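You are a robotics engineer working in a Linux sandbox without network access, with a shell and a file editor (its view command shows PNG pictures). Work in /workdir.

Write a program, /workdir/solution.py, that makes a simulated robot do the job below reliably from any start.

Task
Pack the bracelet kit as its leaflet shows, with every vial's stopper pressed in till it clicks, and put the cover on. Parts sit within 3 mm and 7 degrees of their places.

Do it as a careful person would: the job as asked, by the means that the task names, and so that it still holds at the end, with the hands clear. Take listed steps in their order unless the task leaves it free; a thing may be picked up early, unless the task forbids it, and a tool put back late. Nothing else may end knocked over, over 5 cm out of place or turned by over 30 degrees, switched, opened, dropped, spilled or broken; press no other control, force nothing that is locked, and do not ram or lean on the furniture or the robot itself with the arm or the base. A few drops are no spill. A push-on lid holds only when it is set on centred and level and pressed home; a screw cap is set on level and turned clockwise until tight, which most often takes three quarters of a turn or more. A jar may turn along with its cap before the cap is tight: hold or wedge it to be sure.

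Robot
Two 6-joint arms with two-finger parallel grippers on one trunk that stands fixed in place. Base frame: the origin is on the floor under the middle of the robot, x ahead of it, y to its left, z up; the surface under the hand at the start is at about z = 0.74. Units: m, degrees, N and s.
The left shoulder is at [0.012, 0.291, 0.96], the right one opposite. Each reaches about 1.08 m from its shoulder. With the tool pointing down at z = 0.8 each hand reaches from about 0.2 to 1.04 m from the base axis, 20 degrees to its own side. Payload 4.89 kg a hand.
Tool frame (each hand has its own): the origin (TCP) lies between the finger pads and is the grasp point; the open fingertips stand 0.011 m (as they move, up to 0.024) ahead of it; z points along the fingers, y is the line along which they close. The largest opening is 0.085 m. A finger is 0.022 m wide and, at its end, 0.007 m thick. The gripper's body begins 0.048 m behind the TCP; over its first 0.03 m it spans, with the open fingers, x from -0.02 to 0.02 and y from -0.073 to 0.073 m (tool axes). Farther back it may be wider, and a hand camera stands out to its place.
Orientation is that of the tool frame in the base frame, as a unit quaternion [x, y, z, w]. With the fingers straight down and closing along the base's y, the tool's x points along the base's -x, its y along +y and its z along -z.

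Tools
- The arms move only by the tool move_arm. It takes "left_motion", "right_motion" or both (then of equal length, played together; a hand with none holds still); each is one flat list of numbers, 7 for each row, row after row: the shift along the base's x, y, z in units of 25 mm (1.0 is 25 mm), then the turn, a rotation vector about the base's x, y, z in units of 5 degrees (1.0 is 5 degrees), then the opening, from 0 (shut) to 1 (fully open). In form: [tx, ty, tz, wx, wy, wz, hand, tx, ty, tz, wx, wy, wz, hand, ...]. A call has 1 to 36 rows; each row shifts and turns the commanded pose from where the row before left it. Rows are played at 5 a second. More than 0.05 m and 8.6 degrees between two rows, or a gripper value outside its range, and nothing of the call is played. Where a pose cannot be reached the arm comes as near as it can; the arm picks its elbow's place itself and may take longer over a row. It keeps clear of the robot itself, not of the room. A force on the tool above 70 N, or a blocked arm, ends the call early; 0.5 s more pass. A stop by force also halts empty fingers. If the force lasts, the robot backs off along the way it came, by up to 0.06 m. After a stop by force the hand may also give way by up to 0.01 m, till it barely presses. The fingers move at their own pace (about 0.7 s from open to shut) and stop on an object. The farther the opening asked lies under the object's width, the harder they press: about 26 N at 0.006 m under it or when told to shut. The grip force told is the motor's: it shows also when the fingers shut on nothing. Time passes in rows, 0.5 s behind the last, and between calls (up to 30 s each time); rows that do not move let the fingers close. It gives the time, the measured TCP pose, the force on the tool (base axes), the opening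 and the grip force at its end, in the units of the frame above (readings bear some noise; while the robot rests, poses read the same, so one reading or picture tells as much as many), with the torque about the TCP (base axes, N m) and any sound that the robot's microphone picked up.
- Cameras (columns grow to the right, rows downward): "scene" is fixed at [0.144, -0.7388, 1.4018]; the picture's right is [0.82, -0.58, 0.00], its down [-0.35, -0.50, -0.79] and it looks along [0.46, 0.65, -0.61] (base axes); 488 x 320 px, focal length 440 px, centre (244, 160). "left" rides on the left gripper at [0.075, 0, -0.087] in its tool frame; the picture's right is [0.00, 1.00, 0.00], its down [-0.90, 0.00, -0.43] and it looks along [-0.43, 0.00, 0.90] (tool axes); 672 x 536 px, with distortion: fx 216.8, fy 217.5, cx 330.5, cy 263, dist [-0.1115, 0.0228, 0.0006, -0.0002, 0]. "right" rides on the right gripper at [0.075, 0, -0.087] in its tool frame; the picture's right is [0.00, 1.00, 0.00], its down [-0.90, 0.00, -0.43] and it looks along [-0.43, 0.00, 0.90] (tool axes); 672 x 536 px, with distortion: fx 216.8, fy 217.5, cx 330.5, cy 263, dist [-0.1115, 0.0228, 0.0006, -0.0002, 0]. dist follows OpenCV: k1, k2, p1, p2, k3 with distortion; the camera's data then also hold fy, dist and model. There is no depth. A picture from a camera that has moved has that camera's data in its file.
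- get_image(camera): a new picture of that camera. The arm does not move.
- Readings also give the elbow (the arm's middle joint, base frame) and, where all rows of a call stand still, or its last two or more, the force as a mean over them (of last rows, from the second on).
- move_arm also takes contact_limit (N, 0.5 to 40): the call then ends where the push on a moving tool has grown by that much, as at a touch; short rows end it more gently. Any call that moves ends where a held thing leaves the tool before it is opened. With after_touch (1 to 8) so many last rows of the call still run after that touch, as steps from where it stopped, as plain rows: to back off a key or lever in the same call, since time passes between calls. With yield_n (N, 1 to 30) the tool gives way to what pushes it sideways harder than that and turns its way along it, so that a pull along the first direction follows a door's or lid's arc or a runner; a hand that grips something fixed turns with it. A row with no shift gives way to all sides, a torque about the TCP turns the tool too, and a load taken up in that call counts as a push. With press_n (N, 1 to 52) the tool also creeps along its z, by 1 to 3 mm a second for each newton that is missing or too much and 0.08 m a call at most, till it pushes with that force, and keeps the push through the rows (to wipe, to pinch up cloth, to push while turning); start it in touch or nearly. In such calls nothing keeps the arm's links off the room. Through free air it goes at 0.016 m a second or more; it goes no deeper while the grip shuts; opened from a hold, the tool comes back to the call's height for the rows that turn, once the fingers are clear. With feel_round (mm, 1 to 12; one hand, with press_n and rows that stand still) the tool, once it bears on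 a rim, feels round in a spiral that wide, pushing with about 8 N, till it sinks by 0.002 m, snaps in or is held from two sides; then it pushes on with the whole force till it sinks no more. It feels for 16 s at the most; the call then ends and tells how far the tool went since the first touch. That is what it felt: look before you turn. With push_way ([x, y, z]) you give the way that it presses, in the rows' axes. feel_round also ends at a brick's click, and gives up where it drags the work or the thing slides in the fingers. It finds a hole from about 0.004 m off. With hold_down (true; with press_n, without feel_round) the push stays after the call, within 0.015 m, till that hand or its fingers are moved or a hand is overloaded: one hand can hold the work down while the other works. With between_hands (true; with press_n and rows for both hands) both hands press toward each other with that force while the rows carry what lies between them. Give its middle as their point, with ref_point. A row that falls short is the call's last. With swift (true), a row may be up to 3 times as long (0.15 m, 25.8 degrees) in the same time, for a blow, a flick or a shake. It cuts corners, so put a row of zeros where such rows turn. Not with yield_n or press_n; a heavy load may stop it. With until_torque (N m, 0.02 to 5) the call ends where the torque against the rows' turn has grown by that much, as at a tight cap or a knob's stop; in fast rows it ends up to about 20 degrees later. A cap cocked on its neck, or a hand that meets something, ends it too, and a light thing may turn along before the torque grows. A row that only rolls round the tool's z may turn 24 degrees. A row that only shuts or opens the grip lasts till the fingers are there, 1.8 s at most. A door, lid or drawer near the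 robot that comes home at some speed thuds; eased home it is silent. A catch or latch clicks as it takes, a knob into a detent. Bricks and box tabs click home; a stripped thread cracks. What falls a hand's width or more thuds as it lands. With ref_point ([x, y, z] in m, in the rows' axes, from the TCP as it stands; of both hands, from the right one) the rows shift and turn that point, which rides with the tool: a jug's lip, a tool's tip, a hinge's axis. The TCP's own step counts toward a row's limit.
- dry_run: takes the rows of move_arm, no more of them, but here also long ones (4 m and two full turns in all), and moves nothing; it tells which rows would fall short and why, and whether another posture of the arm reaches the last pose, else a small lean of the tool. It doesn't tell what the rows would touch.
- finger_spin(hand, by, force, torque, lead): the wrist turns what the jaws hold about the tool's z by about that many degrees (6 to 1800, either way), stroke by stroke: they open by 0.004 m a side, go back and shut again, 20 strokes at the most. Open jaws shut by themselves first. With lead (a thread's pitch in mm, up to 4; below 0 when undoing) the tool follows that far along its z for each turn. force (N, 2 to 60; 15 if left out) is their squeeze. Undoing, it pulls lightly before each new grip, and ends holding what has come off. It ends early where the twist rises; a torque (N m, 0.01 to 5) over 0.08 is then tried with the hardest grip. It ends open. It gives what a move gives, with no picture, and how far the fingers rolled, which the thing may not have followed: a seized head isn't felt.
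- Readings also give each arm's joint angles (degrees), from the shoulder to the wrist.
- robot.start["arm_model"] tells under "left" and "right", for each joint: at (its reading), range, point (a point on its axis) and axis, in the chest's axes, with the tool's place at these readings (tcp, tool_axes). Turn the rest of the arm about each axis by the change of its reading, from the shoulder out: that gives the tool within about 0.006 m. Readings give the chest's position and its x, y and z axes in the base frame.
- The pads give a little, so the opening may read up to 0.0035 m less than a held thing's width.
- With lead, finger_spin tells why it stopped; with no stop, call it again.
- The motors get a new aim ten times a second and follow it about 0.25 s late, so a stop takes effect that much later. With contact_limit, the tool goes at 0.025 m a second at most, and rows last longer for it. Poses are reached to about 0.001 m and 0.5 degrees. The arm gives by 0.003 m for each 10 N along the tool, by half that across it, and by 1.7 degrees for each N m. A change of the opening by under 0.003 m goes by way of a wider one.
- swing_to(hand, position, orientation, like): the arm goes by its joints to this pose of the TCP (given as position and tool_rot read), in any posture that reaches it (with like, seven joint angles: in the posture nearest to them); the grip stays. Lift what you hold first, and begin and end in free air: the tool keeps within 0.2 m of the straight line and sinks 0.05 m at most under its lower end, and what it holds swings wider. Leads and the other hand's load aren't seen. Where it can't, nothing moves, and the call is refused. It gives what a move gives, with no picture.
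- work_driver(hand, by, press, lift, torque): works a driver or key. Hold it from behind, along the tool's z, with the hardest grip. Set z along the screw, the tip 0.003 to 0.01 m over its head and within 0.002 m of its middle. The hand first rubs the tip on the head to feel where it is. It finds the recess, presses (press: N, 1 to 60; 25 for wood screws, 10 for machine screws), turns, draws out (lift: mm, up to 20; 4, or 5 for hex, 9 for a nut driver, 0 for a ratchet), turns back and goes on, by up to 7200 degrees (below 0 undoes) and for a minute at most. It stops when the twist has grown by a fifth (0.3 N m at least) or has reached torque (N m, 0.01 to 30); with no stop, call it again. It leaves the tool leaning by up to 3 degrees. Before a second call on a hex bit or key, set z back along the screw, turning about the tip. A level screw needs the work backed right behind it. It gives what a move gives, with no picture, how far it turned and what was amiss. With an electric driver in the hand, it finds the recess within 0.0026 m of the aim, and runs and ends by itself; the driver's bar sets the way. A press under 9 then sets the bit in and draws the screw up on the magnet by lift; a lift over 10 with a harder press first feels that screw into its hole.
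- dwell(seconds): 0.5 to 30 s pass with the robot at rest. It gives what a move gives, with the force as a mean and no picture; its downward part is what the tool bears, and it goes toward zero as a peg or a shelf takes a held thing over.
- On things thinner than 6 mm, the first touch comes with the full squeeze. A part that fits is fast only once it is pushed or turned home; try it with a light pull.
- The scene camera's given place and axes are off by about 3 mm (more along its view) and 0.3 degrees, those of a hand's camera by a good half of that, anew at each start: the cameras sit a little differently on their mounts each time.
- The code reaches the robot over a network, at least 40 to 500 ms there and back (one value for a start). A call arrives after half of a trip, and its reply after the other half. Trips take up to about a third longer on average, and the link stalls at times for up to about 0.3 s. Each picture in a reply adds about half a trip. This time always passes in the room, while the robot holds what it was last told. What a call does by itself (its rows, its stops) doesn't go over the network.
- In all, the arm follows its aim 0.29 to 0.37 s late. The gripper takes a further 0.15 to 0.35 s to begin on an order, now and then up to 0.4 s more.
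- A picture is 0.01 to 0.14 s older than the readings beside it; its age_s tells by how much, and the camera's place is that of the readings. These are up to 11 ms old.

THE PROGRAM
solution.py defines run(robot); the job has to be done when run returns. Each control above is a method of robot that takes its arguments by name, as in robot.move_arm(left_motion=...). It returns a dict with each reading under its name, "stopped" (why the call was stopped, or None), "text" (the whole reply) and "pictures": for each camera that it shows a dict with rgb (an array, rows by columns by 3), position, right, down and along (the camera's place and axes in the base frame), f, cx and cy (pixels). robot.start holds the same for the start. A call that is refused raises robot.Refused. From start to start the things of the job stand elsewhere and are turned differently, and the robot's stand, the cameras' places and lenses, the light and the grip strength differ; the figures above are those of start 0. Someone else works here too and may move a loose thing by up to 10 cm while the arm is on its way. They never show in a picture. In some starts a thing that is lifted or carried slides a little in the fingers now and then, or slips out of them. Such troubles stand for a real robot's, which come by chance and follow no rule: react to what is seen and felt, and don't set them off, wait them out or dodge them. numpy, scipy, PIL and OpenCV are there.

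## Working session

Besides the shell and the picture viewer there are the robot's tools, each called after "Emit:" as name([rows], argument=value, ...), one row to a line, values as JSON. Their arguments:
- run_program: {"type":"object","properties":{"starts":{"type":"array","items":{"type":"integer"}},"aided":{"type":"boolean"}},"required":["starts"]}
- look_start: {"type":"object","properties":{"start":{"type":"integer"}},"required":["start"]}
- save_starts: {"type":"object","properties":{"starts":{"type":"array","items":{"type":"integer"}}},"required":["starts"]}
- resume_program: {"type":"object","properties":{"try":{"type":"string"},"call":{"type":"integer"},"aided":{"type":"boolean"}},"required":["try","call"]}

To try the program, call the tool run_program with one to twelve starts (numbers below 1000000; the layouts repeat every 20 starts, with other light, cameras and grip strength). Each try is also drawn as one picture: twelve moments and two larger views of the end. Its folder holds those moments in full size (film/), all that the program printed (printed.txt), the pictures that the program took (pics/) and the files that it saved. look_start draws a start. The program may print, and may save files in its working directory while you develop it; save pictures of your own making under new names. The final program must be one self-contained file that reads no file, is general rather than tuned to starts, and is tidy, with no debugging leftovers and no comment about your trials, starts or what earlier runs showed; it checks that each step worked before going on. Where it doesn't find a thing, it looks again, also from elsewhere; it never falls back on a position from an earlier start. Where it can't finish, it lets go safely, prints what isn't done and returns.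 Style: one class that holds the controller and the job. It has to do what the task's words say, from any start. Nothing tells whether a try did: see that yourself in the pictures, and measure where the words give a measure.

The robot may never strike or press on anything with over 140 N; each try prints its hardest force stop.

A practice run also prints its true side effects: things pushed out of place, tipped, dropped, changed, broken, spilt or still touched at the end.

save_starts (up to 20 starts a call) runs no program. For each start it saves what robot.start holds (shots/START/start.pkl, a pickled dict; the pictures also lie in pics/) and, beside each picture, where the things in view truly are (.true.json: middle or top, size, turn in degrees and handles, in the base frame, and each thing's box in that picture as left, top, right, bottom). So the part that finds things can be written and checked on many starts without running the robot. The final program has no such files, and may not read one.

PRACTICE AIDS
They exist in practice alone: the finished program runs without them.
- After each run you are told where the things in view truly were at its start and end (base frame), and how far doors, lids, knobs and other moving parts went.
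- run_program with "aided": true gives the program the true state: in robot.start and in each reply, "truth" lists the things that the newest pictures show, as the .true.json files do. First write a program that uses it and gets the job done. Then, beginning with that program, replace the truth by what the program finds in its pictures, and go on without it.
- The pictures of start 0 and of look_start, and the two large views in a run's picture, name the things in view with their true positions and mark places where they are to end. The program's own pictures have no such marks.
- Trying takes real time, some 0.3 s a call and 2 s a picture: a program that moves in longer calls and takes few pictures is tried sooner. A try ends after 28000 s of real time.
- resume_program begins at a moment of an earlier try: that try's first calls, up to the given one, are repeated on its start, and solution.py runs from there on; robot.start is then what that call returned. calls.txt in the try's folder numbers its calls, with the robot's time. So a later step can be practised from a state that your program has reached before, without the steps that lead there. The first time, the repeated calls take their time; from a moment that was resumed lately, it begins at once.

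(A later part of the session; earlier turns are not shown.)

```bash
cd /workdir && wc -l dev/*.py && cat dev/mk.sh dev/ev.sh dev/log.py dev/fumble.py
```

```text
    43 dev/ba.py
    31 dev/base.py
   671 dev/ctl.py
   494 dev/ctl_v1.py
    24 dev/data.py
    29 dev/drop.py
    38 dev/e1.py
    14 dev/e2.py
    14 dev/e3.py
    26 dev/e4.py
    35 dev/e5.py
    14 dev/e6.py
     7 dev/ed.py
    29 dev/fumble.py
     9 dev/g1.py
    16 dev/geo.py
   129 dev/grip.py
     6 dev/leaf.py
    81 dev/log.py
    22 dev/loop.py
    15 dev/m.py
    15 dev/mont.py
    24 dev/q.py
    10 dev/q1.py
    22 dev/q2.py
    10 dev/q3.py
    12 dev/q4.py
     9 dev/q5.py
     8 dev/q6.py
    13 dev/s1.py
    19 dev/s2.py
    30 dev/s3.py
    10 dev/s4.py
    22 dev/s5.py
     6 dev/skip.py
   196 dev/stray.py
    11 dev/t1.py
    19 dev/t10.py
    40 dev/t11.py
    23 dev/t12.py
    16 dev/t13.py
    21 dev/t2.py
    18 dev/t3.py
    11 dev/t4.py
     9 dev/t5.py
     5 dev/t6.py
    18 dev/t7.py
    12 dev/t8.py
    21 dev/t9.py
   534 dev/vis.py
   519 dev/vis_v1.py
    66 dev/xb.py
  3496 total
#!/bin/bash
cd /workdir; cat dev/vis.py dev/stray.py dev/grip.py dev/ctl.py dev/log.py "$@" > solution.py; python3 -m py_compile solution.py
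#!/bin/bash
for r in "$@"; do echo "== $r"; grep '^E ' /workdir/runs/$r/log.txt | cut -c3- | sed -E 's/vial stopper/st/g; s/stopper/st/g; s/ bead//g; s/ elastic//g; s/array//g; s/ +/ /g; s/\. / /g; s/tilt /t/g; s/inspect/I/; s/set_down #[0-9]+ <[ a-z]+/D /; s/ s0.00>//; s/took #[0-9]+/T/; s/find_strays/FS/; s/[<>(),]//g; s/\.\]/]/g' | cut -c1-${W:-170} | awk '/^(T|D) /{printf " | %s",$0; next} {printf "\n%s",$0}'; echo; done


# ---- dev logging (not part of the final file) ----
import pickle, time, traceback
np.set_printoptions(precision=2, suppress=True, linewidth=200)
_L = open('log.txt', 'w'); _P = []
def _log(*a): print(*a, file=_L, flush=True)
def _f(x):
    if isinstance(x, np.ndarray) and x.size < 12: return str((x * 1000).round(1))
    if isinstance(x, (tuple, list)) and len(x) < 8: return '(' + ','.join(_f(y) for y in x) + ')'
    if isinstance(x, SimpleNamespace):
        if hasattr(x, 'rgb'): return 'view'
        if hasattr(x, 'xy'): return '<%s %s %.0f %.0f %.1f tilt %.0f/%.0f s%.2f>' % (x.colour or '', x.kind, *(x.xy * 1000), x.z * 1000, np.degrees(np.arccos(np.clip(x.axis[2], -1, 1))), np.degrees(bearing(x.axis)), x.score)
        return '{' + ' '.join(f'{k}={_f(v)}' for k, v in vars(x).items()) + '}'
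    if isinstance(x, (float, np.floating)): return '%.4f' % x
    return str(x)[:40].replace('\n', ' ') if isinstance(x, (str, int, bool, np.bool_, type(None))) else '.'
def _wrapf(name):
    g = globals()[name]
    def w(*a, **k):
        r = g(*a, **k)
        if name == 'find_strays': _log('E find_strays', a[2], _f(r[:4]))
        elif name == 'fit_part':
            pass
        else: _log('      ', name, _f(a[1:]), '->', _f(r))
        return r
    globals()[name] = w
for _n in ('fit_top', 'fit_cover', 'fit_tray', 'spot_tray', 'fit_mount', 'find_strays', 'fit_part'): _wrapf(_n)
def _things(T): return T['things'] if isinstance(T, dict) else T or []
class Dev(KitPacker):
    calls = feels = 0; tamper = None
    def __init__(s, robot):
        class R:
            Refused = robot.Refused; start = robot.start
            def __getattr__(_, n):
                def f(**k):
                    if s.tamper and n == 'move_arm': s.tamper(k)
                    r = getattr(robot, n)(**k); s.calls += 1; s.truth = r.get('truth') if n == 'get_image' else None; return r
                return f
        super().__init__(R())
    def play(s, hand, stops, opening=None, **k):
        r = super().play(hand, stops, opening, **k); R = s.reading
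        extra = [l[:170] for l in R['text'].split('\n') if not l.startswith(('left', 'right', 'chest', 't:'))]
        _log('    #%d t%.0f' % (s.calls, R['t']), hand, _f(s.position(hand)), 'err', _f(s.position(hand) - s.arms[hand].aim), 'rot', np.degrees((s.tool(hand) * s.arms[hand].turn.inv()).as_rotvec()), 'yaw %.0f pitch %.0f' % tuple(np.degrees(s.aimed(hand)[3:])), 'F', R[hand + '_force'], 'M', R[hand + '_moment'], 'w', s.width(hand), k or '', extra or '')
        if not r and 'changed by as much' not in R['stopped'] and 'it sank and' not in R['stopped']: _log('E STOP #%d' % s.calls, R['stopped'][:100])
        if 'feel_round' in k: s.feels += 1
        return r
    def look(s, hand, picture=None):
        v = super().look(hand, picture); who = [f.name for f in traceback.extract_stack()[:-1] if f.name not in ('w', 'look_from', '<listcomp>', '<genexpr>')][-1]
        _P.append(dict(call=s.calls if picture is None else 0, hand=hand, who=who, mount=s.arms[hand].mount, gain=s.arms[hand].gain, tray=s.tray, cover=s.cover, middle=s.middle, loose=[SimpleNamespace(**vars(p)) for p in s.loose], held=s.held, packed={k: list(x) for k, x in s.packed.items()}, state={k: x for k, x in s.reading.items() if k not in ('pictures', 'text', 'arm_model', 'truth')}))
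        T = getattr(s, 'truth', None); _P[-1]['truth'] = T
        for t in _things(T):
            d = s.tool(hand).inv().apply(np.array(t['centre']) - s.position(hand))
            if np.linalg.norm(d) < 0.07 and s.held: _log('      TRUE', t['name'], _f(d), 'tilt', t.get('tilt'))
        _log('    pic #%d' % s.calls, hand, who); return v
    def true_near(s, xy, n=4):
        T = [t for L in _P[-n:] for t in _things(L['truth']) if t['name'].split()[-1] in ('vial', 'stopper', 'reel', 'tin', 'cover')]
        if T:
            t = min(T, key=lambda t: np.linalg.norm(t['centre'][:2] - xy)); return '%s %s tilt %s' % (t['name'], _f(np.array(t['centre'])), t['tilt'])
    def inspect(s, part):
        r = super().inspect(part); _P[-1]['part'] = SimpleNamespace(**vars(part)); _P[-1]['fit'] = SimpleNamespace(**vars(r[1])); _log('E inspect #%d' % s.calls, _f(r[1]), 'TRUE', s.true_near(r[1].xy)); return r
    def survey(s, *a):
        V, P = super().survey(*a); _log('  seen', [_f(p) for p in P], _f(s.cover))
        odd = {t['name'] + ' %s %s' % (_f(np.array(t['centre'])), t['tilt']) for L in _P[-8:] for t in _things(L['truth']) if t['name'].split()[-1] in ('vial', 'stopper', 'reel', 'tin', 'cover') and (t['tilt'] > 5 or 0.752 < t['foot_top_z'][0] < 0.77)}
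        _log('E survey #%d' % s.calls, len(P), 'new', [_f(p) for p in P if s.background and not any(same_part(p, q) for q in s.loose)], 'ODD', odd or ''); return V, P
def _wrapm(name):
    g = getattr(Dev, name)
    def w(s, *a, **k):
        _log('  >', name, _f(a), '#%d' % s.calls); r = g(s, *a, **k); _log('  <', name, _f(r))
        if name in ('pick', 'place', 'insert', 'pick_cover', 'place_cover', 'sits', 'refit_tray', 'go', 'grip', 'take', 'stand_up') and not r: _log('E FAIL #%d' % s.calls, name, _f(a[-2:]) if name != 'go' else '')
        if name == 'take' and r: _log('E took #%d' % s.calls, s.held and (np.degrees(s.aimed(s.held.hand)[3:]).round(), 'w', s.width(s.held.hand)))
        if name == 'set_down': _log('E set_down #%d' % s.calls, _f(r))
        if name == 'fell_home' and r: _log('E', name)
        return r
    setattr(Dev, name, w)
for _n in ('pack', 'pick', 'place', 'insert', 'sits', 'refit_tray', 'pick_cover', 'place_cover', 'calibrate', 'go', 'grip', 'take', 'set_down', 'stand_up', 'fell_home'): _wrapm(_n)
def run(robot):
    d = Dev(robot); t0 = time.process_time()
    try: d.run()
    except Exception: _log(traceback.format_exc()); print('CRASH', traceback.format_exc()[-300:])
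    pickle.dump(_P, open('looks.pkl', 'wb'))
    _log('E end feels', d.feels, 'calls', d.calls, 'pics', len(_P), 't', d.reading['t'], 'cpu %.0f' % (time.process_time() - t0))
# practice harness: opens the fingers in mid-carry to test the recovery; skips steps that fail
_pl, _sl = Dev.place, Dev.steps_left
Dev.skipped = (); Dev.rng = None; Dev.fumbled = set()
SHARE = dict(vial=0.1, stopper=0.2, white=0.2, black=0.2, tin=0.3, cover=0.5)
def _arm(s, name):
    s.rng = s.rng or np.random.default_rng(int(abs(s.robot.start['left_position'][1]) * 1e4) + int(s.robot.start['pictures']['left']['rgb'].sum()))
    key = (s.held.kind, name); skip = [int(s.rng.integers(1, 3)) if name == 'cover' else 0]
    if key not in s.fumbled and s.rng.random() < SHARE[key[0]]:
        def tamper(k):
            skip[0] -= 1
            if skip[0] >= 0: return
            rows = next(v for n, v in k.items() if n.endswith('motion')); n = len(rows) // 7
            first = int(s.rng.integers(5, max(n - 2, 6))) if name != 'cover' else int(s.rng.integers(0, min(n, 6)))
            for i in range(first, min(first + 3, n)): rows[7 * i + 6] = 0.7
            s.tamper = None; _log('E FUMBLE #%d' % s.calls, key, first, n)
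        s.tamper = tamper
    s.fumbled.add(key)
_pc = Dev.place_cover
Dev.place = lambda s, name: (_arm(s, name), _pl(s, name))[1]
Dev.place_cover = lambda s: (_arm(s, 'cover'), _pc(s))[1]
Dev.steps_left = lambda s: [x for x in _sl(s) if x not in s.skipped]
def _pp(s):
    goes = Counter()
    while s.steps_left():
        step = s.steps_left()[0]; goes[step] += 1
        if goes[step] > 3:
            _log('E SKIP', step); s.skipped += (step,) + ((('stopper', step[1]),) if step[0] == 'vial' else (('tin', 'black'),) if step[0] == 'black' else ())
        elif not s.pack(*step): s.take_stock(goes[step] - 1)
Dev.pack_parts = _pp
```

```bash
cd /workdir && cat dev/ctl.py | head -430
```

```text
class KitPacker:
    """Drives the two arms and packs the kit, one part at a time."""

    def __init__(self, robot):
        self.robot = robot
        self.reading = robot.start
        self.arms = {hand: SimpleNamespace(
            axis=np.array(robot.start["arm_model"][hand]["point"][0][:2]),
            aim=self.position(hand), turn=self.tool(hand), doubt=0.3, opening=FULL_OPENING,
            mount=np.zeros(6), gain=np.ones(3)) for hand in HANDS}
        self.at_work = set(HANDS)
        self.middle = self.tray = self.cover = self.held = None
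        self.loose, self.background = [], []
        self.packed = {hole: [] for hole in HOLES}
        self.heard = ""

    # Moving and sensing

    def position(self, hand):
        return np.array(self.reading[f"{hand}_position"])

    def tool(self, hand):
        return Rotation.from_quat(self.reading[f"{hand}_tool_rot"])

    def width(self, hand):
        return self.reading[f"{hand}_gripper_width"]

    def aimed(self, hand):
        return pose_of(self.arms[hand].aim, self.arms[hand].turn)

    def play(self, hand, path, opening=None, **limits):
        """Plays a row for each pose (None stands still); True unless the call was stopped."""
        arm = self.arms[hand]
        if opening is not None:
            arm.opening, path = opening, [None, *path]
        for first in range(0, len(path), 36):
            rows = []
            for pose in path[first:first + 36]:
                shift, turn = np.zeros((2, 3))
                if pose is not None:
                    shift = np.round(pose[:3] - arm.aim, 4)
                    turn = (orientation(pose) * arm.turn.inv()).as_rotvec(degrees=True)
                    arm.aim, arm.turn = arm.aim + shift, orientation(pose)
                rows += [*(shift / 0.025), *(turn / 5), arm.opening / FULL_OPENING]
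            self.reading = self.robot.move_arm(**{f"{hand}_motion": [float(x) for x in rows]}, **limits)
            self.heard += "".join(line for line in self.reading["text"].splitlines()
                                  if line.startswith("heard"))
            if self.reading["stopped"]:
                if "contact_limit" in limits and "row's line" in self.reading["stopped"]:
                    arm.aim[2] = self.position(hand)[2]
                else:
                    self.lose_track(hand)
                return False
        return True

    def lose_track(self, hand):
        """After a stop the robot takes about the measured pose for the commanded one."""
        arm = self.arms[hand]
        arm.aim, arm.turn, arm.doubt = self.position(hand), self.tool(hand), 20.0

    def track(self, hand):
        """Rows start from the commanded pose, so each resting reading refines where that lies."""
        arm = self.arms[hand]
        shift = self.position(hand) - arm.aim
        turn = (self.tool(hand) * arm.turn.inv()).as_rotvec()
        off = max(np.linalg.norm(shift) / MM, np.degrees(np.linalg.norm(turn)) / 0.4)
        if off > 3.5:
            arm.doubt = 20.0
        weight = arm.doubt / (1 + arm.doubt)
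        arm.aim, arm.turn = arm.aim + weight * shift, Rotation.from_rotvec(weight * turn) * arm.turn
        arm.doubt = weight + 0.002
        return weight * off < 0.8

    def go(self, hand, *stops, opening=None):
        """Moves through free air, easing into each stop; True if the hand arrived."""
        for _ in range(4):
            last, path = self.aimed(hand), []
            for stop in stops:
                way = stop - last
                rows = 3 + int(max(np.linalg.norm(way[:3]) / 0.028, np.degrees(np.hypot(*way[3:])) / 5))
                path += [last + way * np.sin(np.pi / 2 * (row + 1) / rows) ** 2 for row in range(rows)]
                last = stop
            if not self.play(hand, path, opening):
                return False
            if self.track(hand):
                return True
            stops, opening = stops[-1:], None
        return np.linalg.norm(self.position(hand) - last[:3]) < 2 * MM

    def lower(self, hand, z, force=5):
        """Goes straight down to z, or until the tool meets something; True if it got there."""
        start, end = self.aimed(hand), self.aimed(hand)
        end[2] = z
        path = np.linspace(start, end, 2 + int(abs(start[2] - z) / (4 * MM)))[1:]
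        self.play(hand, list(path), contact_limit=force)
        return self.position(hand)[2] < z + 2.5 * MM

    def above(self, hand, z=TRAVEL):
        """The pose straight over the hand, at z or higher."""
        return raised(self.aimed(hand), z)

    def travel(self, hand, pose, opening=None):
        """Rises, crosses over everything on the table, and comes down to the pose."""
        for other in self.at_work - {hand}:
            self.park(other)
        self.at_work.add(hand)
        if self.arms[hand].aim[2] < TRAVEL - 2 * MM:
            stops = [self.above(hand)]
            if opening is not None and not self.go(hand, stops.pop()):
                return False
        else:
            stops = []
        stops += [raised(pose, TRAVEL)] + [pose] * bool(pose[2] < TRAVEL)
        return self.go(hand, *stops, opening=opening)

    def park(self, hand):
        for _ in range(2):
            if self.go(hand, self.above(hand, 0.96), pose_at(PARK[hand], 1.05, 0)):
                self.at_work.discard(hand)
                return
        raise RuntimeError(f"the {hand} arm could not be moved out of the way")

    def look(self, hand, picture=None):
        picture = picture or self.robot.get_image(camera=hand)["pictures"][hand]
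        view = make_view(picture, self.position(hand), self.tool(hand), self.width(hand))
        view.gain = self.arms[hand].gain
        return remounted(view, self.arms[hand].mount)

    def look_from(self, hand, xy, z, yaw=0.0, opening=None):
        """A view with the TCP at height z and the camera over xy, or as near as it reaches."""
        axis = self.arms[hand].axis
        out = xy + CAMERA_BEHIND * heading(yaw) - axis
        out *= min(1, (REACH - 0.3 * max(z - TRAVEL, 0)) / np.linalg.norm(out))
        self.travel(hand, pose_at(axis + out, z, yaw), opening)
        return self.look(hand)

    def grip(self, hand, hold, any_width=False):
        """Shuts the fingers on a part; True if they have it."""
        self.held = SimpleNamespace(**vars(hold), hand=hand, release=self.arms[hand].opening)
        self.play(hand, [], opening=0.0)
        if any_width:
            self.held.width = max(self.width(hand), 15 * MM)
        return self.holding()

    def holding(self):
        """Whether the fingers still have their part; if they don't, they are opened."""
        if self.held and not -4 * MM < self.width(self.held.hand) - self.held.width < 2.5 * MM:
            self.release(self.held.release)
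        return self.held is not None

    def release(self, opening):
        hand, self.held = self.held.hand, None
        if not self.play(hand, [], opening=opening):
            self.play(hand, [None])

    # What stands where

    def hole(self, name):
        return to_base(self.tray, HOLES[name])

    def stack_top(self, name):
        """The height at which the next part comes to rest in this hole."""
        return TABLE + HOLE_FLOOR + sum(KINDS[k].height - KINDS[k].plug for k in self.packed[name])

    def steps_left(self):
        return [(kind, name) for kind, name in STEPS if kind not in self.packed[name]]

    def missing(self):
        """The kind, and for a vial the colour, of each part that is needed and not listed as loose."""
        needed = Counter((kind, name if kind == "vial" else None) for kind, name in self.steps_left())
        return list((needed - Counter((part.kind, part.colour) for part in self.loose)).elements())

    def packed_posts(self, but=None):
        return [(*self.hole(name), KINDS[kinds[0]].radius, self.stack_top(name))
                for name, kinds in self.packed.items() if kinds and name != but]

    def posts(self, but=None):
        """Everything that the hand must keep clear of, but for one loose part or one hole."""
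        posts = [part_post(part) for part in self.loose if part is not but] + self.packed_posts(but)
        posts += [*block_posts(self.tray, BLOCK_HALF, TABLE + TRAY_TOP - 1.5 * MM),
                  *block_posts(self.tray, TRAY_HALF, TABLE + PLATE_TOP)]
        if self.cover is not None:
            posts += [*block_posts(self.cover, COVER_HALF, TABLE + COVER_TOP),
                      (*self.cover[:2], KNOB_RADIUS, TABLE + KNOB_TOP)]
        return np.array(posts)

    def support(self, kind, views):
        """A function for the least and the greatest height at which a fallen part may rest at a place."""
        taken = [part_post(part) for part in self.loose]
        if kind == "stopper":
            taken += [(*self.hole(name), KINDS["vial"].radius) for name in BEAD_HUE
                      if kind in self.packed[name] or hue_misfit(bead_hue(views, self.hole(name)), name) < 3]

        def heights(xy):
            low = np.full(xy.shape[:-1], TABLE)
            if self.cover is not None:
                low += COVER_TOP * covers(self.cover, COVER_HALF, xy)
            high = np.where(covers(self.tray, TRAY_HALF + 15 * MM, xy), TABLE + COVER_TOP, low)
            for *middle, radius, top in self.packed_posts():
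                low[np.linalg.norm(xy - middle, axis=-1) < radius + 5 * MM] = top - KINDS[kind].plug
            for x, y, radius, *_ in taken:
                high[np.linalg.norm(xy - (x, y), axis=-1) < radius + 5 * MM] = 0
            return np.array([low - MM, high + MM])

        return heights

    def best_yaw(self, xy, z, opening, posts, liked=0.0):
        """The heading that leaves the upright hand the most room there, and that room."""
        posts = within(posts, xy, 0.15)
        options = [(yaw, clearance(pose_at(xy, z, yaw), opening, posts))
                   for yaw in np.radians(np.arange(-100, 101, 5))]
        return max(options, key=lambda o: min(o[1], 8 * MM) - 0.4 * MM * abs(o[0] - liked))

    def stretch(self, hand, *places):
        return max(np.linalg.norm(xy - self.arms[hand].axis) for xy in places)

    def hand_for(self, *places):
        return min(HANDS, key=lambda hand: self.stretch(hand, *places))

    def can_take(self, hand, pose, opening, posts, gap):
        """Whether the arm reaches a pose, with the hand clear of the posts and inside the work area."""
        tool = orientation(pose)
        wrist = (pose[:3] + tool.apply(WRIST_BOXES[-1].mean(0)))[:2] - self.arms[hand].axis
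        off = np.degrees(abs(wrapped(pose[3] - bearing(wrist))))
        if not (0.3 < np.linalg.norm(wrist) < REACH + 0.03 and abs(pose[3]) < np.radians(170)
                and off < (65 if pose[4] < np.radians(-30) else 145)):
            return False
        points = pose[:3] + tool.apply(np.concatenate([corners(*box) for box in (CAMERA_BOX, *WRIST_BOXES)]))
        x, y = (points[:, :2] - self.middle).T
        if ((x > 0.2 + 0.3 * (points[:, 2] - TABLE)) | ((np.abs(y) > 0.46) & (points[:, 2] < TRAVEL - 0.03))).any():
            return False
        return clearance(pose, opening, within(posts, pose[:2], 0.35)) > gap

    # Finding things

    def find_tray(self):
        """Finds the tray in the first pictures, or else from other places over the table."""
        views = [self.look(hand, self.robot.start["pictures"][hand]) for hand in HANDS]
        places = [(x, y) for y in (0.1, -0.1) for x in (0.5, 0.38, 0.62)]
        while True:
            pose, score = max((spot_tray(view, *WORK_AREA) for view in views), key=lambda s: s[1])
            if score > 0.45:
                self.tray, self.middle = pose, pose[:2]
                return
            if not places:
                raise RuntimeError("the tray was not found")
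            place = np.array(places.pop(0))
            views = [self.look_from(self.hand_for(place), place, 1.0)]

    def unpacked(self, view):
        """The view without what the packed parts hide."""
        return masked(view, [cylinder((x, y), radius, TABLE + TRAY_TOP, top)
                             for x, y, radius, top in self.packed_posts()])

    def refit_tray(self, view):
        """Brings the tray's pose up to date from this view; True if the tray was seen well."""
        known = self.tray
        for moved in (False, True):
            if moved:
                self.tray = spot_tray(view, known[:2], (0.12, 0.12))[0]
                if self.tray is None:
                    break
            for reaches in ((3, 2), (1.5, 1)):
                self.tray, edges = fit_tray(self.unpacked(view), self.tray, reaches)
            if edges >= 110 - 4 * len(self.packed_posts()):
                return True
        self.tray = known
        return False

    def calibrate(self, hand):
        """Measures how this hand's camera sits, from four views of the tray."""
        arm = self.arms[hand]
        for _ in range(3):
            arm.mount, views = np.zeros(6), []
            for yaw, offset in ((80, (-0.03, 0)), (0, (-0.025, 0.05)), (0, (-0.025, -0.05)), (-80, (-0.03, 0))):
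                yaw = np.radians(yaw)
                views.append(self.look_from(hand, self.tray[:2] + turn2(yaw) @ offset, TRAVEL, yaw))
                if len(views) == 1:
                    self.refit_tray(views[0])
            pose, mount, misfit = fit_mount(views, self.tray)
            views = [remounted(view, mount) for view in views]
            fits = [fit_tray(view, pose, (1,)) for view in views]
            if misfit < 0.3 and all(n > 150 and np.linalg.norm(p[:2] - pose[:2]) < 0.6 * MM for p, n in fits):
                self.tray, arm.mount, arm.gain = pose, mount, colour_gain(views, pose)
                return
        raise RuntimeError(f"the {hand} camera could not be measured against the tray")

    def survey(self, attempt=0):
        """Looks over the whole work area; returns the views and the parts that stand in it."""
        views = []
        shift = np.array([0.05, 0.04]) * [(0, 0), (1, 1), (-1, -1), (1, -1), (-1, 1)][attempt % 5]
        for hand in sorted(HANDS, key=lambda h: h not in self.at_work):
            side = 1 if hand == "left" else -1
            for x, y in ((-0.095, 0.08), (-0.095, 0.26), (0.075, 0.26), (0.075, 0.08)):
                views.append(self.look_from(hand, self.middle + (x, side * y) + shift, 0.96, opening=FULL_OPENING))
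        nearest = sorted(views, key=lambda view: np.linalg.norm(view.origin[:2] - self.tray[:2]))
        any(self.refit_tray(view) for view in nearest[:3])
        if not self.note_cover([views[3], views[7]], self.middle, (0.3, 0.4)):
            self.cover = None
            self.note_cover(views, self.middle, (0.3, 0.45))
        parts = self.spot_parts(views, self.middle, (0.32, 0.46), 0.4)
        vials = [part for part in parts if part.kind == "vial"]
        colours = [colour for colour in BEAD_HUE if not self.packed[colour]]
        misfits = np.array([[hue_misfit(bead_hue(views, v.xy), c) for c in colours] for v in vials])
        for i, j in zip(*linear_sum_assignment(np.minimum(misfits.reshape(len(vials), len(colours)), 3))):
            if misfits[i, j] < min(2.5, misfits[i].min() + 0.5):
                vials[i].colour = colours[j]
        return views, parts

    def spot_parts(self, views, middle, half, least):
        """The parts that stand on the table in a region, best first."""
        return [part for part in find_parts([self.unpacked(view) for view in views], middle, half)
                if part.score > least and not covers(self.tray, TRAY_HALF, part.xy)
                and not (self.cover is not None and covers(self.cover, COVER_HALF, part.xy))]

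    def note_cover(self, views, middle, half):
        """Brings the cover's pose up to date, if it stands on the table in one of these views."""
        spots = [(view, *spot_cover(view, middle, half)) for view in views]
        for view, pose, score in sorted(spots, key=lambda s: -s[2]):
            if score > 0.55:
                pose, shares = fit_cover(view, pose, TABLE + COVER_TOP)
                if shares.mean() > 0.55:
                    self.cover = pose
                    return True
        return False

    def first_stock(self):
        """Lists the loose parts, and keeps the views without them to compare later ones with."""
        views, self.loose = self.survey()
        solids = [cylinder(p.xy, KINDS[p.kind].radius + 2 * MM, TABLE, TABLE + KINDS[p.kind].height)
                  for p in self.loose]
        self.background = [masked(view, solids) for view in views]

    def take_stock(self, attempt):
        """Lists the loose parts anew, and looks for the missing ones however they lie."""
        views, seen = self.survey(attempt)
        self.loose = [old for old in self.loose if any(same_part(old, part) for part in seen)]
        for part in seen:
            if (part.kind, part.colour) in self.missing() and not any(same_part(old, part) for old in self.loose):
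                self.stand_up(part)
        grid = level_grid(self.middle, (0.3, 0.52), 4 * MM)
        for kind, colour in self.missing():
            for part in find_strays(evidence(views, colour), evidence(self.background, colour), kind, grid,
                                    self.support(kind, views), self.posts())[:3]:
                part.colour = colour
                if part.score > 0.03 and self.stand_up(part):
                    break

    # Parts that have fallen

    def inspect(self, part):
        """Looks closely at a part from four sides; returns the views and how it lies in them."""
        hand, views = self.hand_for(part.xy), []
        for yaw, short in ((0, -0.03), (-90, 0.04), (0, 0.05), (90, 0.04)):
            yaw = np.radians(yaw)
            xy = part.xy - short * heading(yaw)
            xy[0] = min(xy[0], self.middle[0] + (0.15 if yaw else 0.21))
            views.append(self.look_from(hand, xy - CAMERA_BEHIND * heading(yaw), max(part.z + 0.08, 0.86),
                                        yaw, FULL_OPENING))
        seen = fit_part(evidence(views, part.colour), part.kind, at_height(part.xy, part.z),
                        self.support(part.kind, views), self.posts())
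        seen.colour = part.colour
        return views, seen

    def stand_up(self, part):
        """Stands a part upright on the table, in as many moves as it takes; True if it did."""
        for _ in range(6):
            views, part = self.inspect(part)
            if part.score < (0.15 if part.kind == "stopper" else 0.08):
                return False
            level = TABLE + KINDS[part.kind].height / 2
            if part.axis[2] > 0.96 and part.z < level + 3 * MM:
                part.z, part.axis = level, UP
                self.loose.append(part)
                return True
            if self.fell_home(views, part):
                return True
            if not self.take(part):
                return False
            if self.held:
                part = self.set_down()
                if part is None:
                    return False
        return False

    def fell_home(self, views, part):
        """Whether a part that needs no pressing already sits in its place; if so it counts as packed."""
        for kind, name in self.steps_left()[:1]:
            if (kind == part.kind != "stopper" and part.colour in (name, None)
                    and np.linalg.norm(part.xy - self.hole(name)) < 5 * MM):
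                return self.sits(views, kind, name)
        return False

    def take(self, part):
        """Tries the best grasp of a part that there is room for; False if there is none."""
        hand, posts, options = self.hand_for(part.xy), self.posts(), grasps(part)
        for (play, gap), (pose, span, hold) in product(((12, 3), (6, 1)), options):
            if self.can_take(hand, pose, span + play * MM, posts, gap * MM):
                start = raised(pose, max(pose[2], part_post(part)[3]) + 0.035)
                if self.travel(hand, start, span + play * MM) and self.lower(hand, pose[2]):
                    self.grip(hand, hold, any_width=True)
                return True
        return False

    def free_place(self):
        """A pose in which the held part meets the table clear of things, and how it then lies."""
        held, posts, opening = self.held, self.posts(), self.held.width + 12 * MM
        spots = level_grid(self.middle + SPARE_AREA[0], SPARE_AREA[1], 0.015).reshape(-1, 2)
        room = np.array([(np.linalg.norm(posts[:, :2] - xy, axis=1) - posts[:, 2]).min() for xy in spots])
        merit = np.minimum(room, 0.05) - 0.03 * np.linalg.norm(spots - self.position(held.hand)[:2], axis=1)
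        spots = [spots[i] for i in np.argsort(-merit) if room[i] > 0.025]
        for (_, pitch, z), xy, turn in product(ways_down(held), spots, np.radians([0, 30, -30, 60, -60, 90, -90])):
            pose = pose_at(xy, z, bearing(xy - self.arms[held.hand].axis) + turn, pitch)
            offset, axis = orientation(pose).apply([held.middle, held.axis])
            pose[:2] -= offset[:2]
            axis *= -1 if held.kind in REELS and axis[2] < -0.7 else 1
            again = pose_at(xy, TABLE + 0.028, bearing(-axis) if axis[2] > -0.7 else pose[3], PITCH_RANGE[1])
            if (self.can_take(held.hand, pose, opening, posts, 5 * MM)
                    and (axis[2] > 0.7 or self.can_take(self.hand_for(xy), again, opening, posts, 5 * MM))):
                middle = at_height(xy, TABLE + depth_below(held.kind, axis))
                return pose, make_part(held.kind, middle, axis, colour=held.colour)
        raise RuntimeError(f"there is no room to set the {held.kind} down")

    def set_down(self):
        """Puts the held part on a free place; returns how it lies there, or None if it was lost."""
        held, (pose, part) = self.held, self.free_place()
        if self.travel(held.hand, raised(pose, pose[2] + 0.06)):
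            self.lower(held.hand, max(pose[2] - 2 * MM, TABLE + MM + tip_depth(held.width, pose[4])), force=3)
```

```bash
cd /workdir && cat dev/ctl.py | tail -n +431
```

```text
        if not self.holding():
            return None
        self.release(held.width + 8 * MM)
        self.play(held.hand, [None] * 8)  # The fingers fence the part in until it has stopped rolling.
        return part

    # Picking and placing

    def pick(self, hand, part):
        """Takes a part that stands on the table; True if the hand has it."""
        kind = KINDS[part.kind]
        top = TABLE + kind.height
        z = top - kind.grip + fingertips(2 * kind.radius)
        for second_look in (False, True):
            opening = 2 * kind.radius + 12 * MM
            yaw, _ = self.best_yaw(part.xy, z, opening, self.posts(part))
            view = self.look_from(hand, part.xy - 0.05 * heading(yaw), TRAVEL, yaw, opening)
            if not self.recognise(view, part):
                return False
            yaw, room = self.best_yaw(part.xy, z, opening, self.posts(part), yaw)
            if room < 3 * MM:
                opening -= 6 * MM
                yaw, room = self.best_yaw(part.xy, z, opening, self.posts(part), yaw)
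            if not (self.go(hand, pose_at(part.xy, TRAVEL, yaw), pose_at(part.xy, z + kind.grip + 0.03, yaw),
                            opening=opening) and self.lower(hand, z)):
                continue
            xy, share = fit_top(self.look(hand), part.kind, part.xy, top)
            if share > 0.4 and np.linalg.norm(xy - part.xy) < 1.5 * MM:
                part.xy = (part.xy + xy) / 2
            elif not second_look:
                continue
            middle = self.tool(hand).inv().apply(at_height(part.xy, part.z) - self.position(hand))
            if self.grip(hand, make_hold(part, middle * (1, 0, 1), -UP, 2 * kind.radius)):
                return True
        return False

    def recognise(self, view, part):
        """Checks that the part is still there and notes what stands round it now."""
        self.note_cover([view], part.xy, (0.17, 0.17))
        xy, share = fit_top(view, part.kind, part.xy, TABLE + KINDS[part.kind].height, (4, 2.5, 1.2))
        if share < 0.45:
            return False
        part.xy = xy
        for seen in self.spot_parts([view], part.xy, (0.09, 0.09), 0.5):
            if all(np.linalg.norm(seen.xy - known.xy) > 0.02 for known in self.loose):
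                self.loose.append(SimpleNamespace(**{**vars(seen), "colour": "unknown"}))
        return True

    def place(self, name):
        """Brings the held part to its hole and seats it; False if stock must be taken."""
        held, kind = self.held, KINDS[self.held.kind]
        hand, opening = held.hand, held.width + 5 * MM
        below = held.middle[2] + kind.height / 2
        seat = self.stack_top(name) - kind.plug + below
        entry = max(self.stack_top(name), TABLE + TRAY_TOP) + below
        yaw, _ = self.best_yaw(self.hole(name), seat, opening, self.posts(name), self.aimed(hand)[3])
        for share in (0.5, 0.1, 0.9):
            lookout = self.tray[:2] + share * (self.hole(name) - self.tray[:2])
            view = self.look_from(hand, lookout, TRAVEL, yaw)
            if not self.holding():
                return False
            at = self.position(hand)
            in_hand = cylinder(at[:2], kind.radius, at[2] - below, at[2] - below + kind.height)
            if not self.refit_tray(masked(view, [in_hand])):
                continue
            xy = self.target(view, name) + held.middle[0] * heading(yaw)
            home = (self.go(hand, pose_at(xy, TRAVEL, yaw), pose_at(xy, entry + 0.012, yaw))
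                    and self.holding() and self.insert(seat))
            if not self.holding():
                return False
            if home:
                self.release(opening)
                looks = (self.look_from(hand, xy, TRAVEL, yaw) for xy in (lookout, self.hole(name)))
                middle = at_height(self.hole(name), seat - held.middle[2])
                return (self.sits(looks, held.kind, name)
                        or self.stand_up(make_part(held.kind, middle, UP, colour=held.colour)))
        part = self.set_down()
        return part is not None and self.stand_up(part)

    def target(self, view, name):
        """The middle of a hole, or of the mouth of the vial in it."""
        xy = self.hole(name)
        if self.packed[name] == ["vial"]:
            seen, share = fit_top(view, "vial", xy, self.stack_top(name))
            if share > 0.5 and np.linalg.norm(seen - xy) < 1.5 * MM:
                return seen
        return xy

    def insert(self, seat):
        """Lowers the held part into its place, feeling round for it if it meets a rim."""
        hand, kind, self.heard = self.held.hand, self.held.kind, ""

        def home():
            return "snap" in self.heard if kind == "stopper" else self.position(hand)[2] < seat + 10 * MM

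        self.lower(hand, seat - 1.5 * MM, force=6)
        if not home() and kind != "tin" and self.holding():
            self.play(hand, [None] * 10, press_n=10, feel_round=3)
            self.lose_track(hand)
        return home()

    def sits(self, views, kind, name):
        """Whether one of the views shows a part in its place; if so it counts as packed."""
        self.packed[name].append(kind)
        for view in views:
            self.refit_tray(view)
            xy, share = fit_top(view, kind, self.hole(name), self.stack_top(name))
            if share > 0.25 and np.linalg.norm(xy - self.hole(name)) < (1.8 if kind == "tin" else 2.5) * MM:
                return True
        if kind == "stopper":
            return True
        self.packed[name].pop()
        return False

    def choose(self, kind, name):
        """The loose part to put in this hole; stoppers are shared out so that all are in reach."""
        parts = [p for p in self.loose if (p.kind, p.colour) == (kind, name if kind == "vial" else None)]
        if kind != "stopper" or not parts:
            return parts[0] if parts else None
        holes = [self.hole(hole) for step, hole in self.steps_left() if step == "stopper"][:len(parts)]
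        cost = [[self.stretch(self.hand_for(p.xy, xy), p.xy, xy) ** 12 for p in parts[:len(holes)]]
                for xy in holes]
        return parts[linear_sum_assignment(cost)[1][0]]

    def pack(self, kind, name):
        """One go at a step of the leaflet; False if stock must be taken."""
        part = self.choose(kind, name)
        if part is None:
            return False
        hand = self.hand_for(part.xy, self.hole(name))
        relay = self.stretch(hand, part.xy) > REACH + 0.02
        picked = self.pick(self.hand_for(part.xy) if relay else hand, part)
        self.loose = [p for p in self.loose if p is not part]
        if picked and relay:
            part = self.set_down()
            return part is not None and self.stand_up(part)
        return picked and self.place(name)

    def pack_parts(self):
        goes = Counter()
        while self.steps_left():
            step = self.steps_left()[0]
            goes[step] += 1
            if goes[step] > 7:
                raise RuntimeError(f"the {step[0]} for the {step[1]} hole could not be found or put in")
            if not self.pack(*step):
                self.take_stock(goes[step] - 1)

    # The cover

    def cover_yaw(self, pose):
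        """The heading that puts the camera over a long side of the tray or the cover."""
        return pose[2] % np.pi - np.pi / 2

    def pick_cover(self):
        """Takes the cover by its knob; True if the hand has it."""
        hand, top = self.hand_for(self.cover[:2], self.tray[:2]), TABLE + COVER_TOP
        view = self.look_from(hand, self.cover[:2], 0.93, self.cover_yaw(self.cover), 2 * KNOB_RADIUS + 16 * MM)
        if not self.note_cover([view], self.cover[:2], (0.12, 0.12)):
            return False
        yaw, z = self.cover_yaw(self.cover), top + 4 * MM + fingertips(0)
        if not (self.go(hand, pose_at(self.cover[:2], 0.93, yaw), pose_at(self.cover[:2], z + 0.04, yaw))
                and self.lower(hand, z)):
            return False
        pose, shares = fit_cover(self.look(hand), self.cover, top)
        if shares.mean() < 0.5 or np.linalg.norm(pose[:2] - self.position(hand)[:2]) > 3 * MM:
            return False
        foot = UP * (self.position(hand)[2] - TABLE)
        return self.grip(hand, make_hold(make_part("cover", foot, UP), foot, -UP, 2 * KNOB_RADIUS))

    def place_cover(self):
        """Sets the held cover over the tray; True if it went down all the way."""
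        hand, below = self.held.hand, self.held.middle[2]
        carry, seat = TABLE + KNOB_TOP + below + 0.005, TABLE + PLATE_TOP + below
        for attempt in range(4):
            yaw = self.cover_yaw(self.tray)
            self.go(hand, self.above(hand, carry))
            if not self.holding():
                return False
            view = self.look_from(hand, self.tray[:2] + (0.025 - 0.015 * attempt) * heading(yaw), carry, yaw)
            if not self.holding():
                return False
            at = pose_of(self.position(hand), self.tool(hand))
            pose, shares = fit_cover(view, np.r_[at[:2], at[3] + np.pi / 2], at[2] - below + COVER_TOP)
            if not self.refit_tray(view):
                continue
            offset = (pose[:2] - at[:2]) @ turn2(at[3])
            yaw = self.cover_yaw(self.tray) - (pose[2] - np.pi / 2 - at[3])
            xy = self.tray[:2] - turn2(yaw) @ offset
            if self.go(hand, pose_at(xy, carry, yaw), pose_at(xy, seat + 0.065, yaw)) and self.holding():
                self.lower(hand, seat - 1.5 * MM, force=4)
            if not self.holding() or self.position(hand)[2] < seat + 8 * MM:
                break
        else:
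            raise RuntimeError("the cover would not go on")
        if self.held:
            self.release(self.held.release)
        view = self.look_from(hand, self.tray[:2], 0.93, yaw)
        pose, shares = fit_cover(view, self.tray, TABLE + PLATE_TOP + COVER_TOP)
        return shares.mean() > 0.7 and np.linalg.norm(pose[:2] - self.tray[:2]) < 3 * MM

    def close_kit(self):
        for attempt in range(5):
            if self.cover is not None and self.pick_cover() and self.place_cover():
                return
            self.survey(attempt)
            self.check_tin()
        raise RuntimeError("the cover could not be found or put on")

    def check_tin(self):
        """The tin only rests on its reel, so it is put right again if the cover has jolted it."""
        if self.cover is not None and not covers(self.cover, COVER_HALF + 0.02, self.hole("black")):
            hand = self.hand_for(self.hole("black"))
            looks = (self.look_from(hand, xy, TRAVEL) for xy in (self.hole("black"), self.tray[:2]))
            self.packed["black"].pop()
            if not self.sits(looks, "tin", "black"):
                self.pack_parts()

    # The job

    def run(self):
        try:
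            self.find_tray()
            for hand in HANDS:
                self.calibrate(hand)
            self.first_stock()
            self.pack_parts()
            self.close_kit()
            print("The kit is packed and covered.")
        except (RuntimeError, self.robot.Refused) as trouble:
            left = [f"{kind} ({name} hole)" for kind, name in self.steps_left()] + ["cover"]
            print(f"Stopped: {trouble}. Not done: {', '.join(left)}.")
        if self.held:
            self.lower(self.held.hand, TABLE, force=3)
            self.release(self.held.release)
        for hand in list(self.at_work):
            self.park(hand)


def run(robot):
    KitPacker(robot).run()
```

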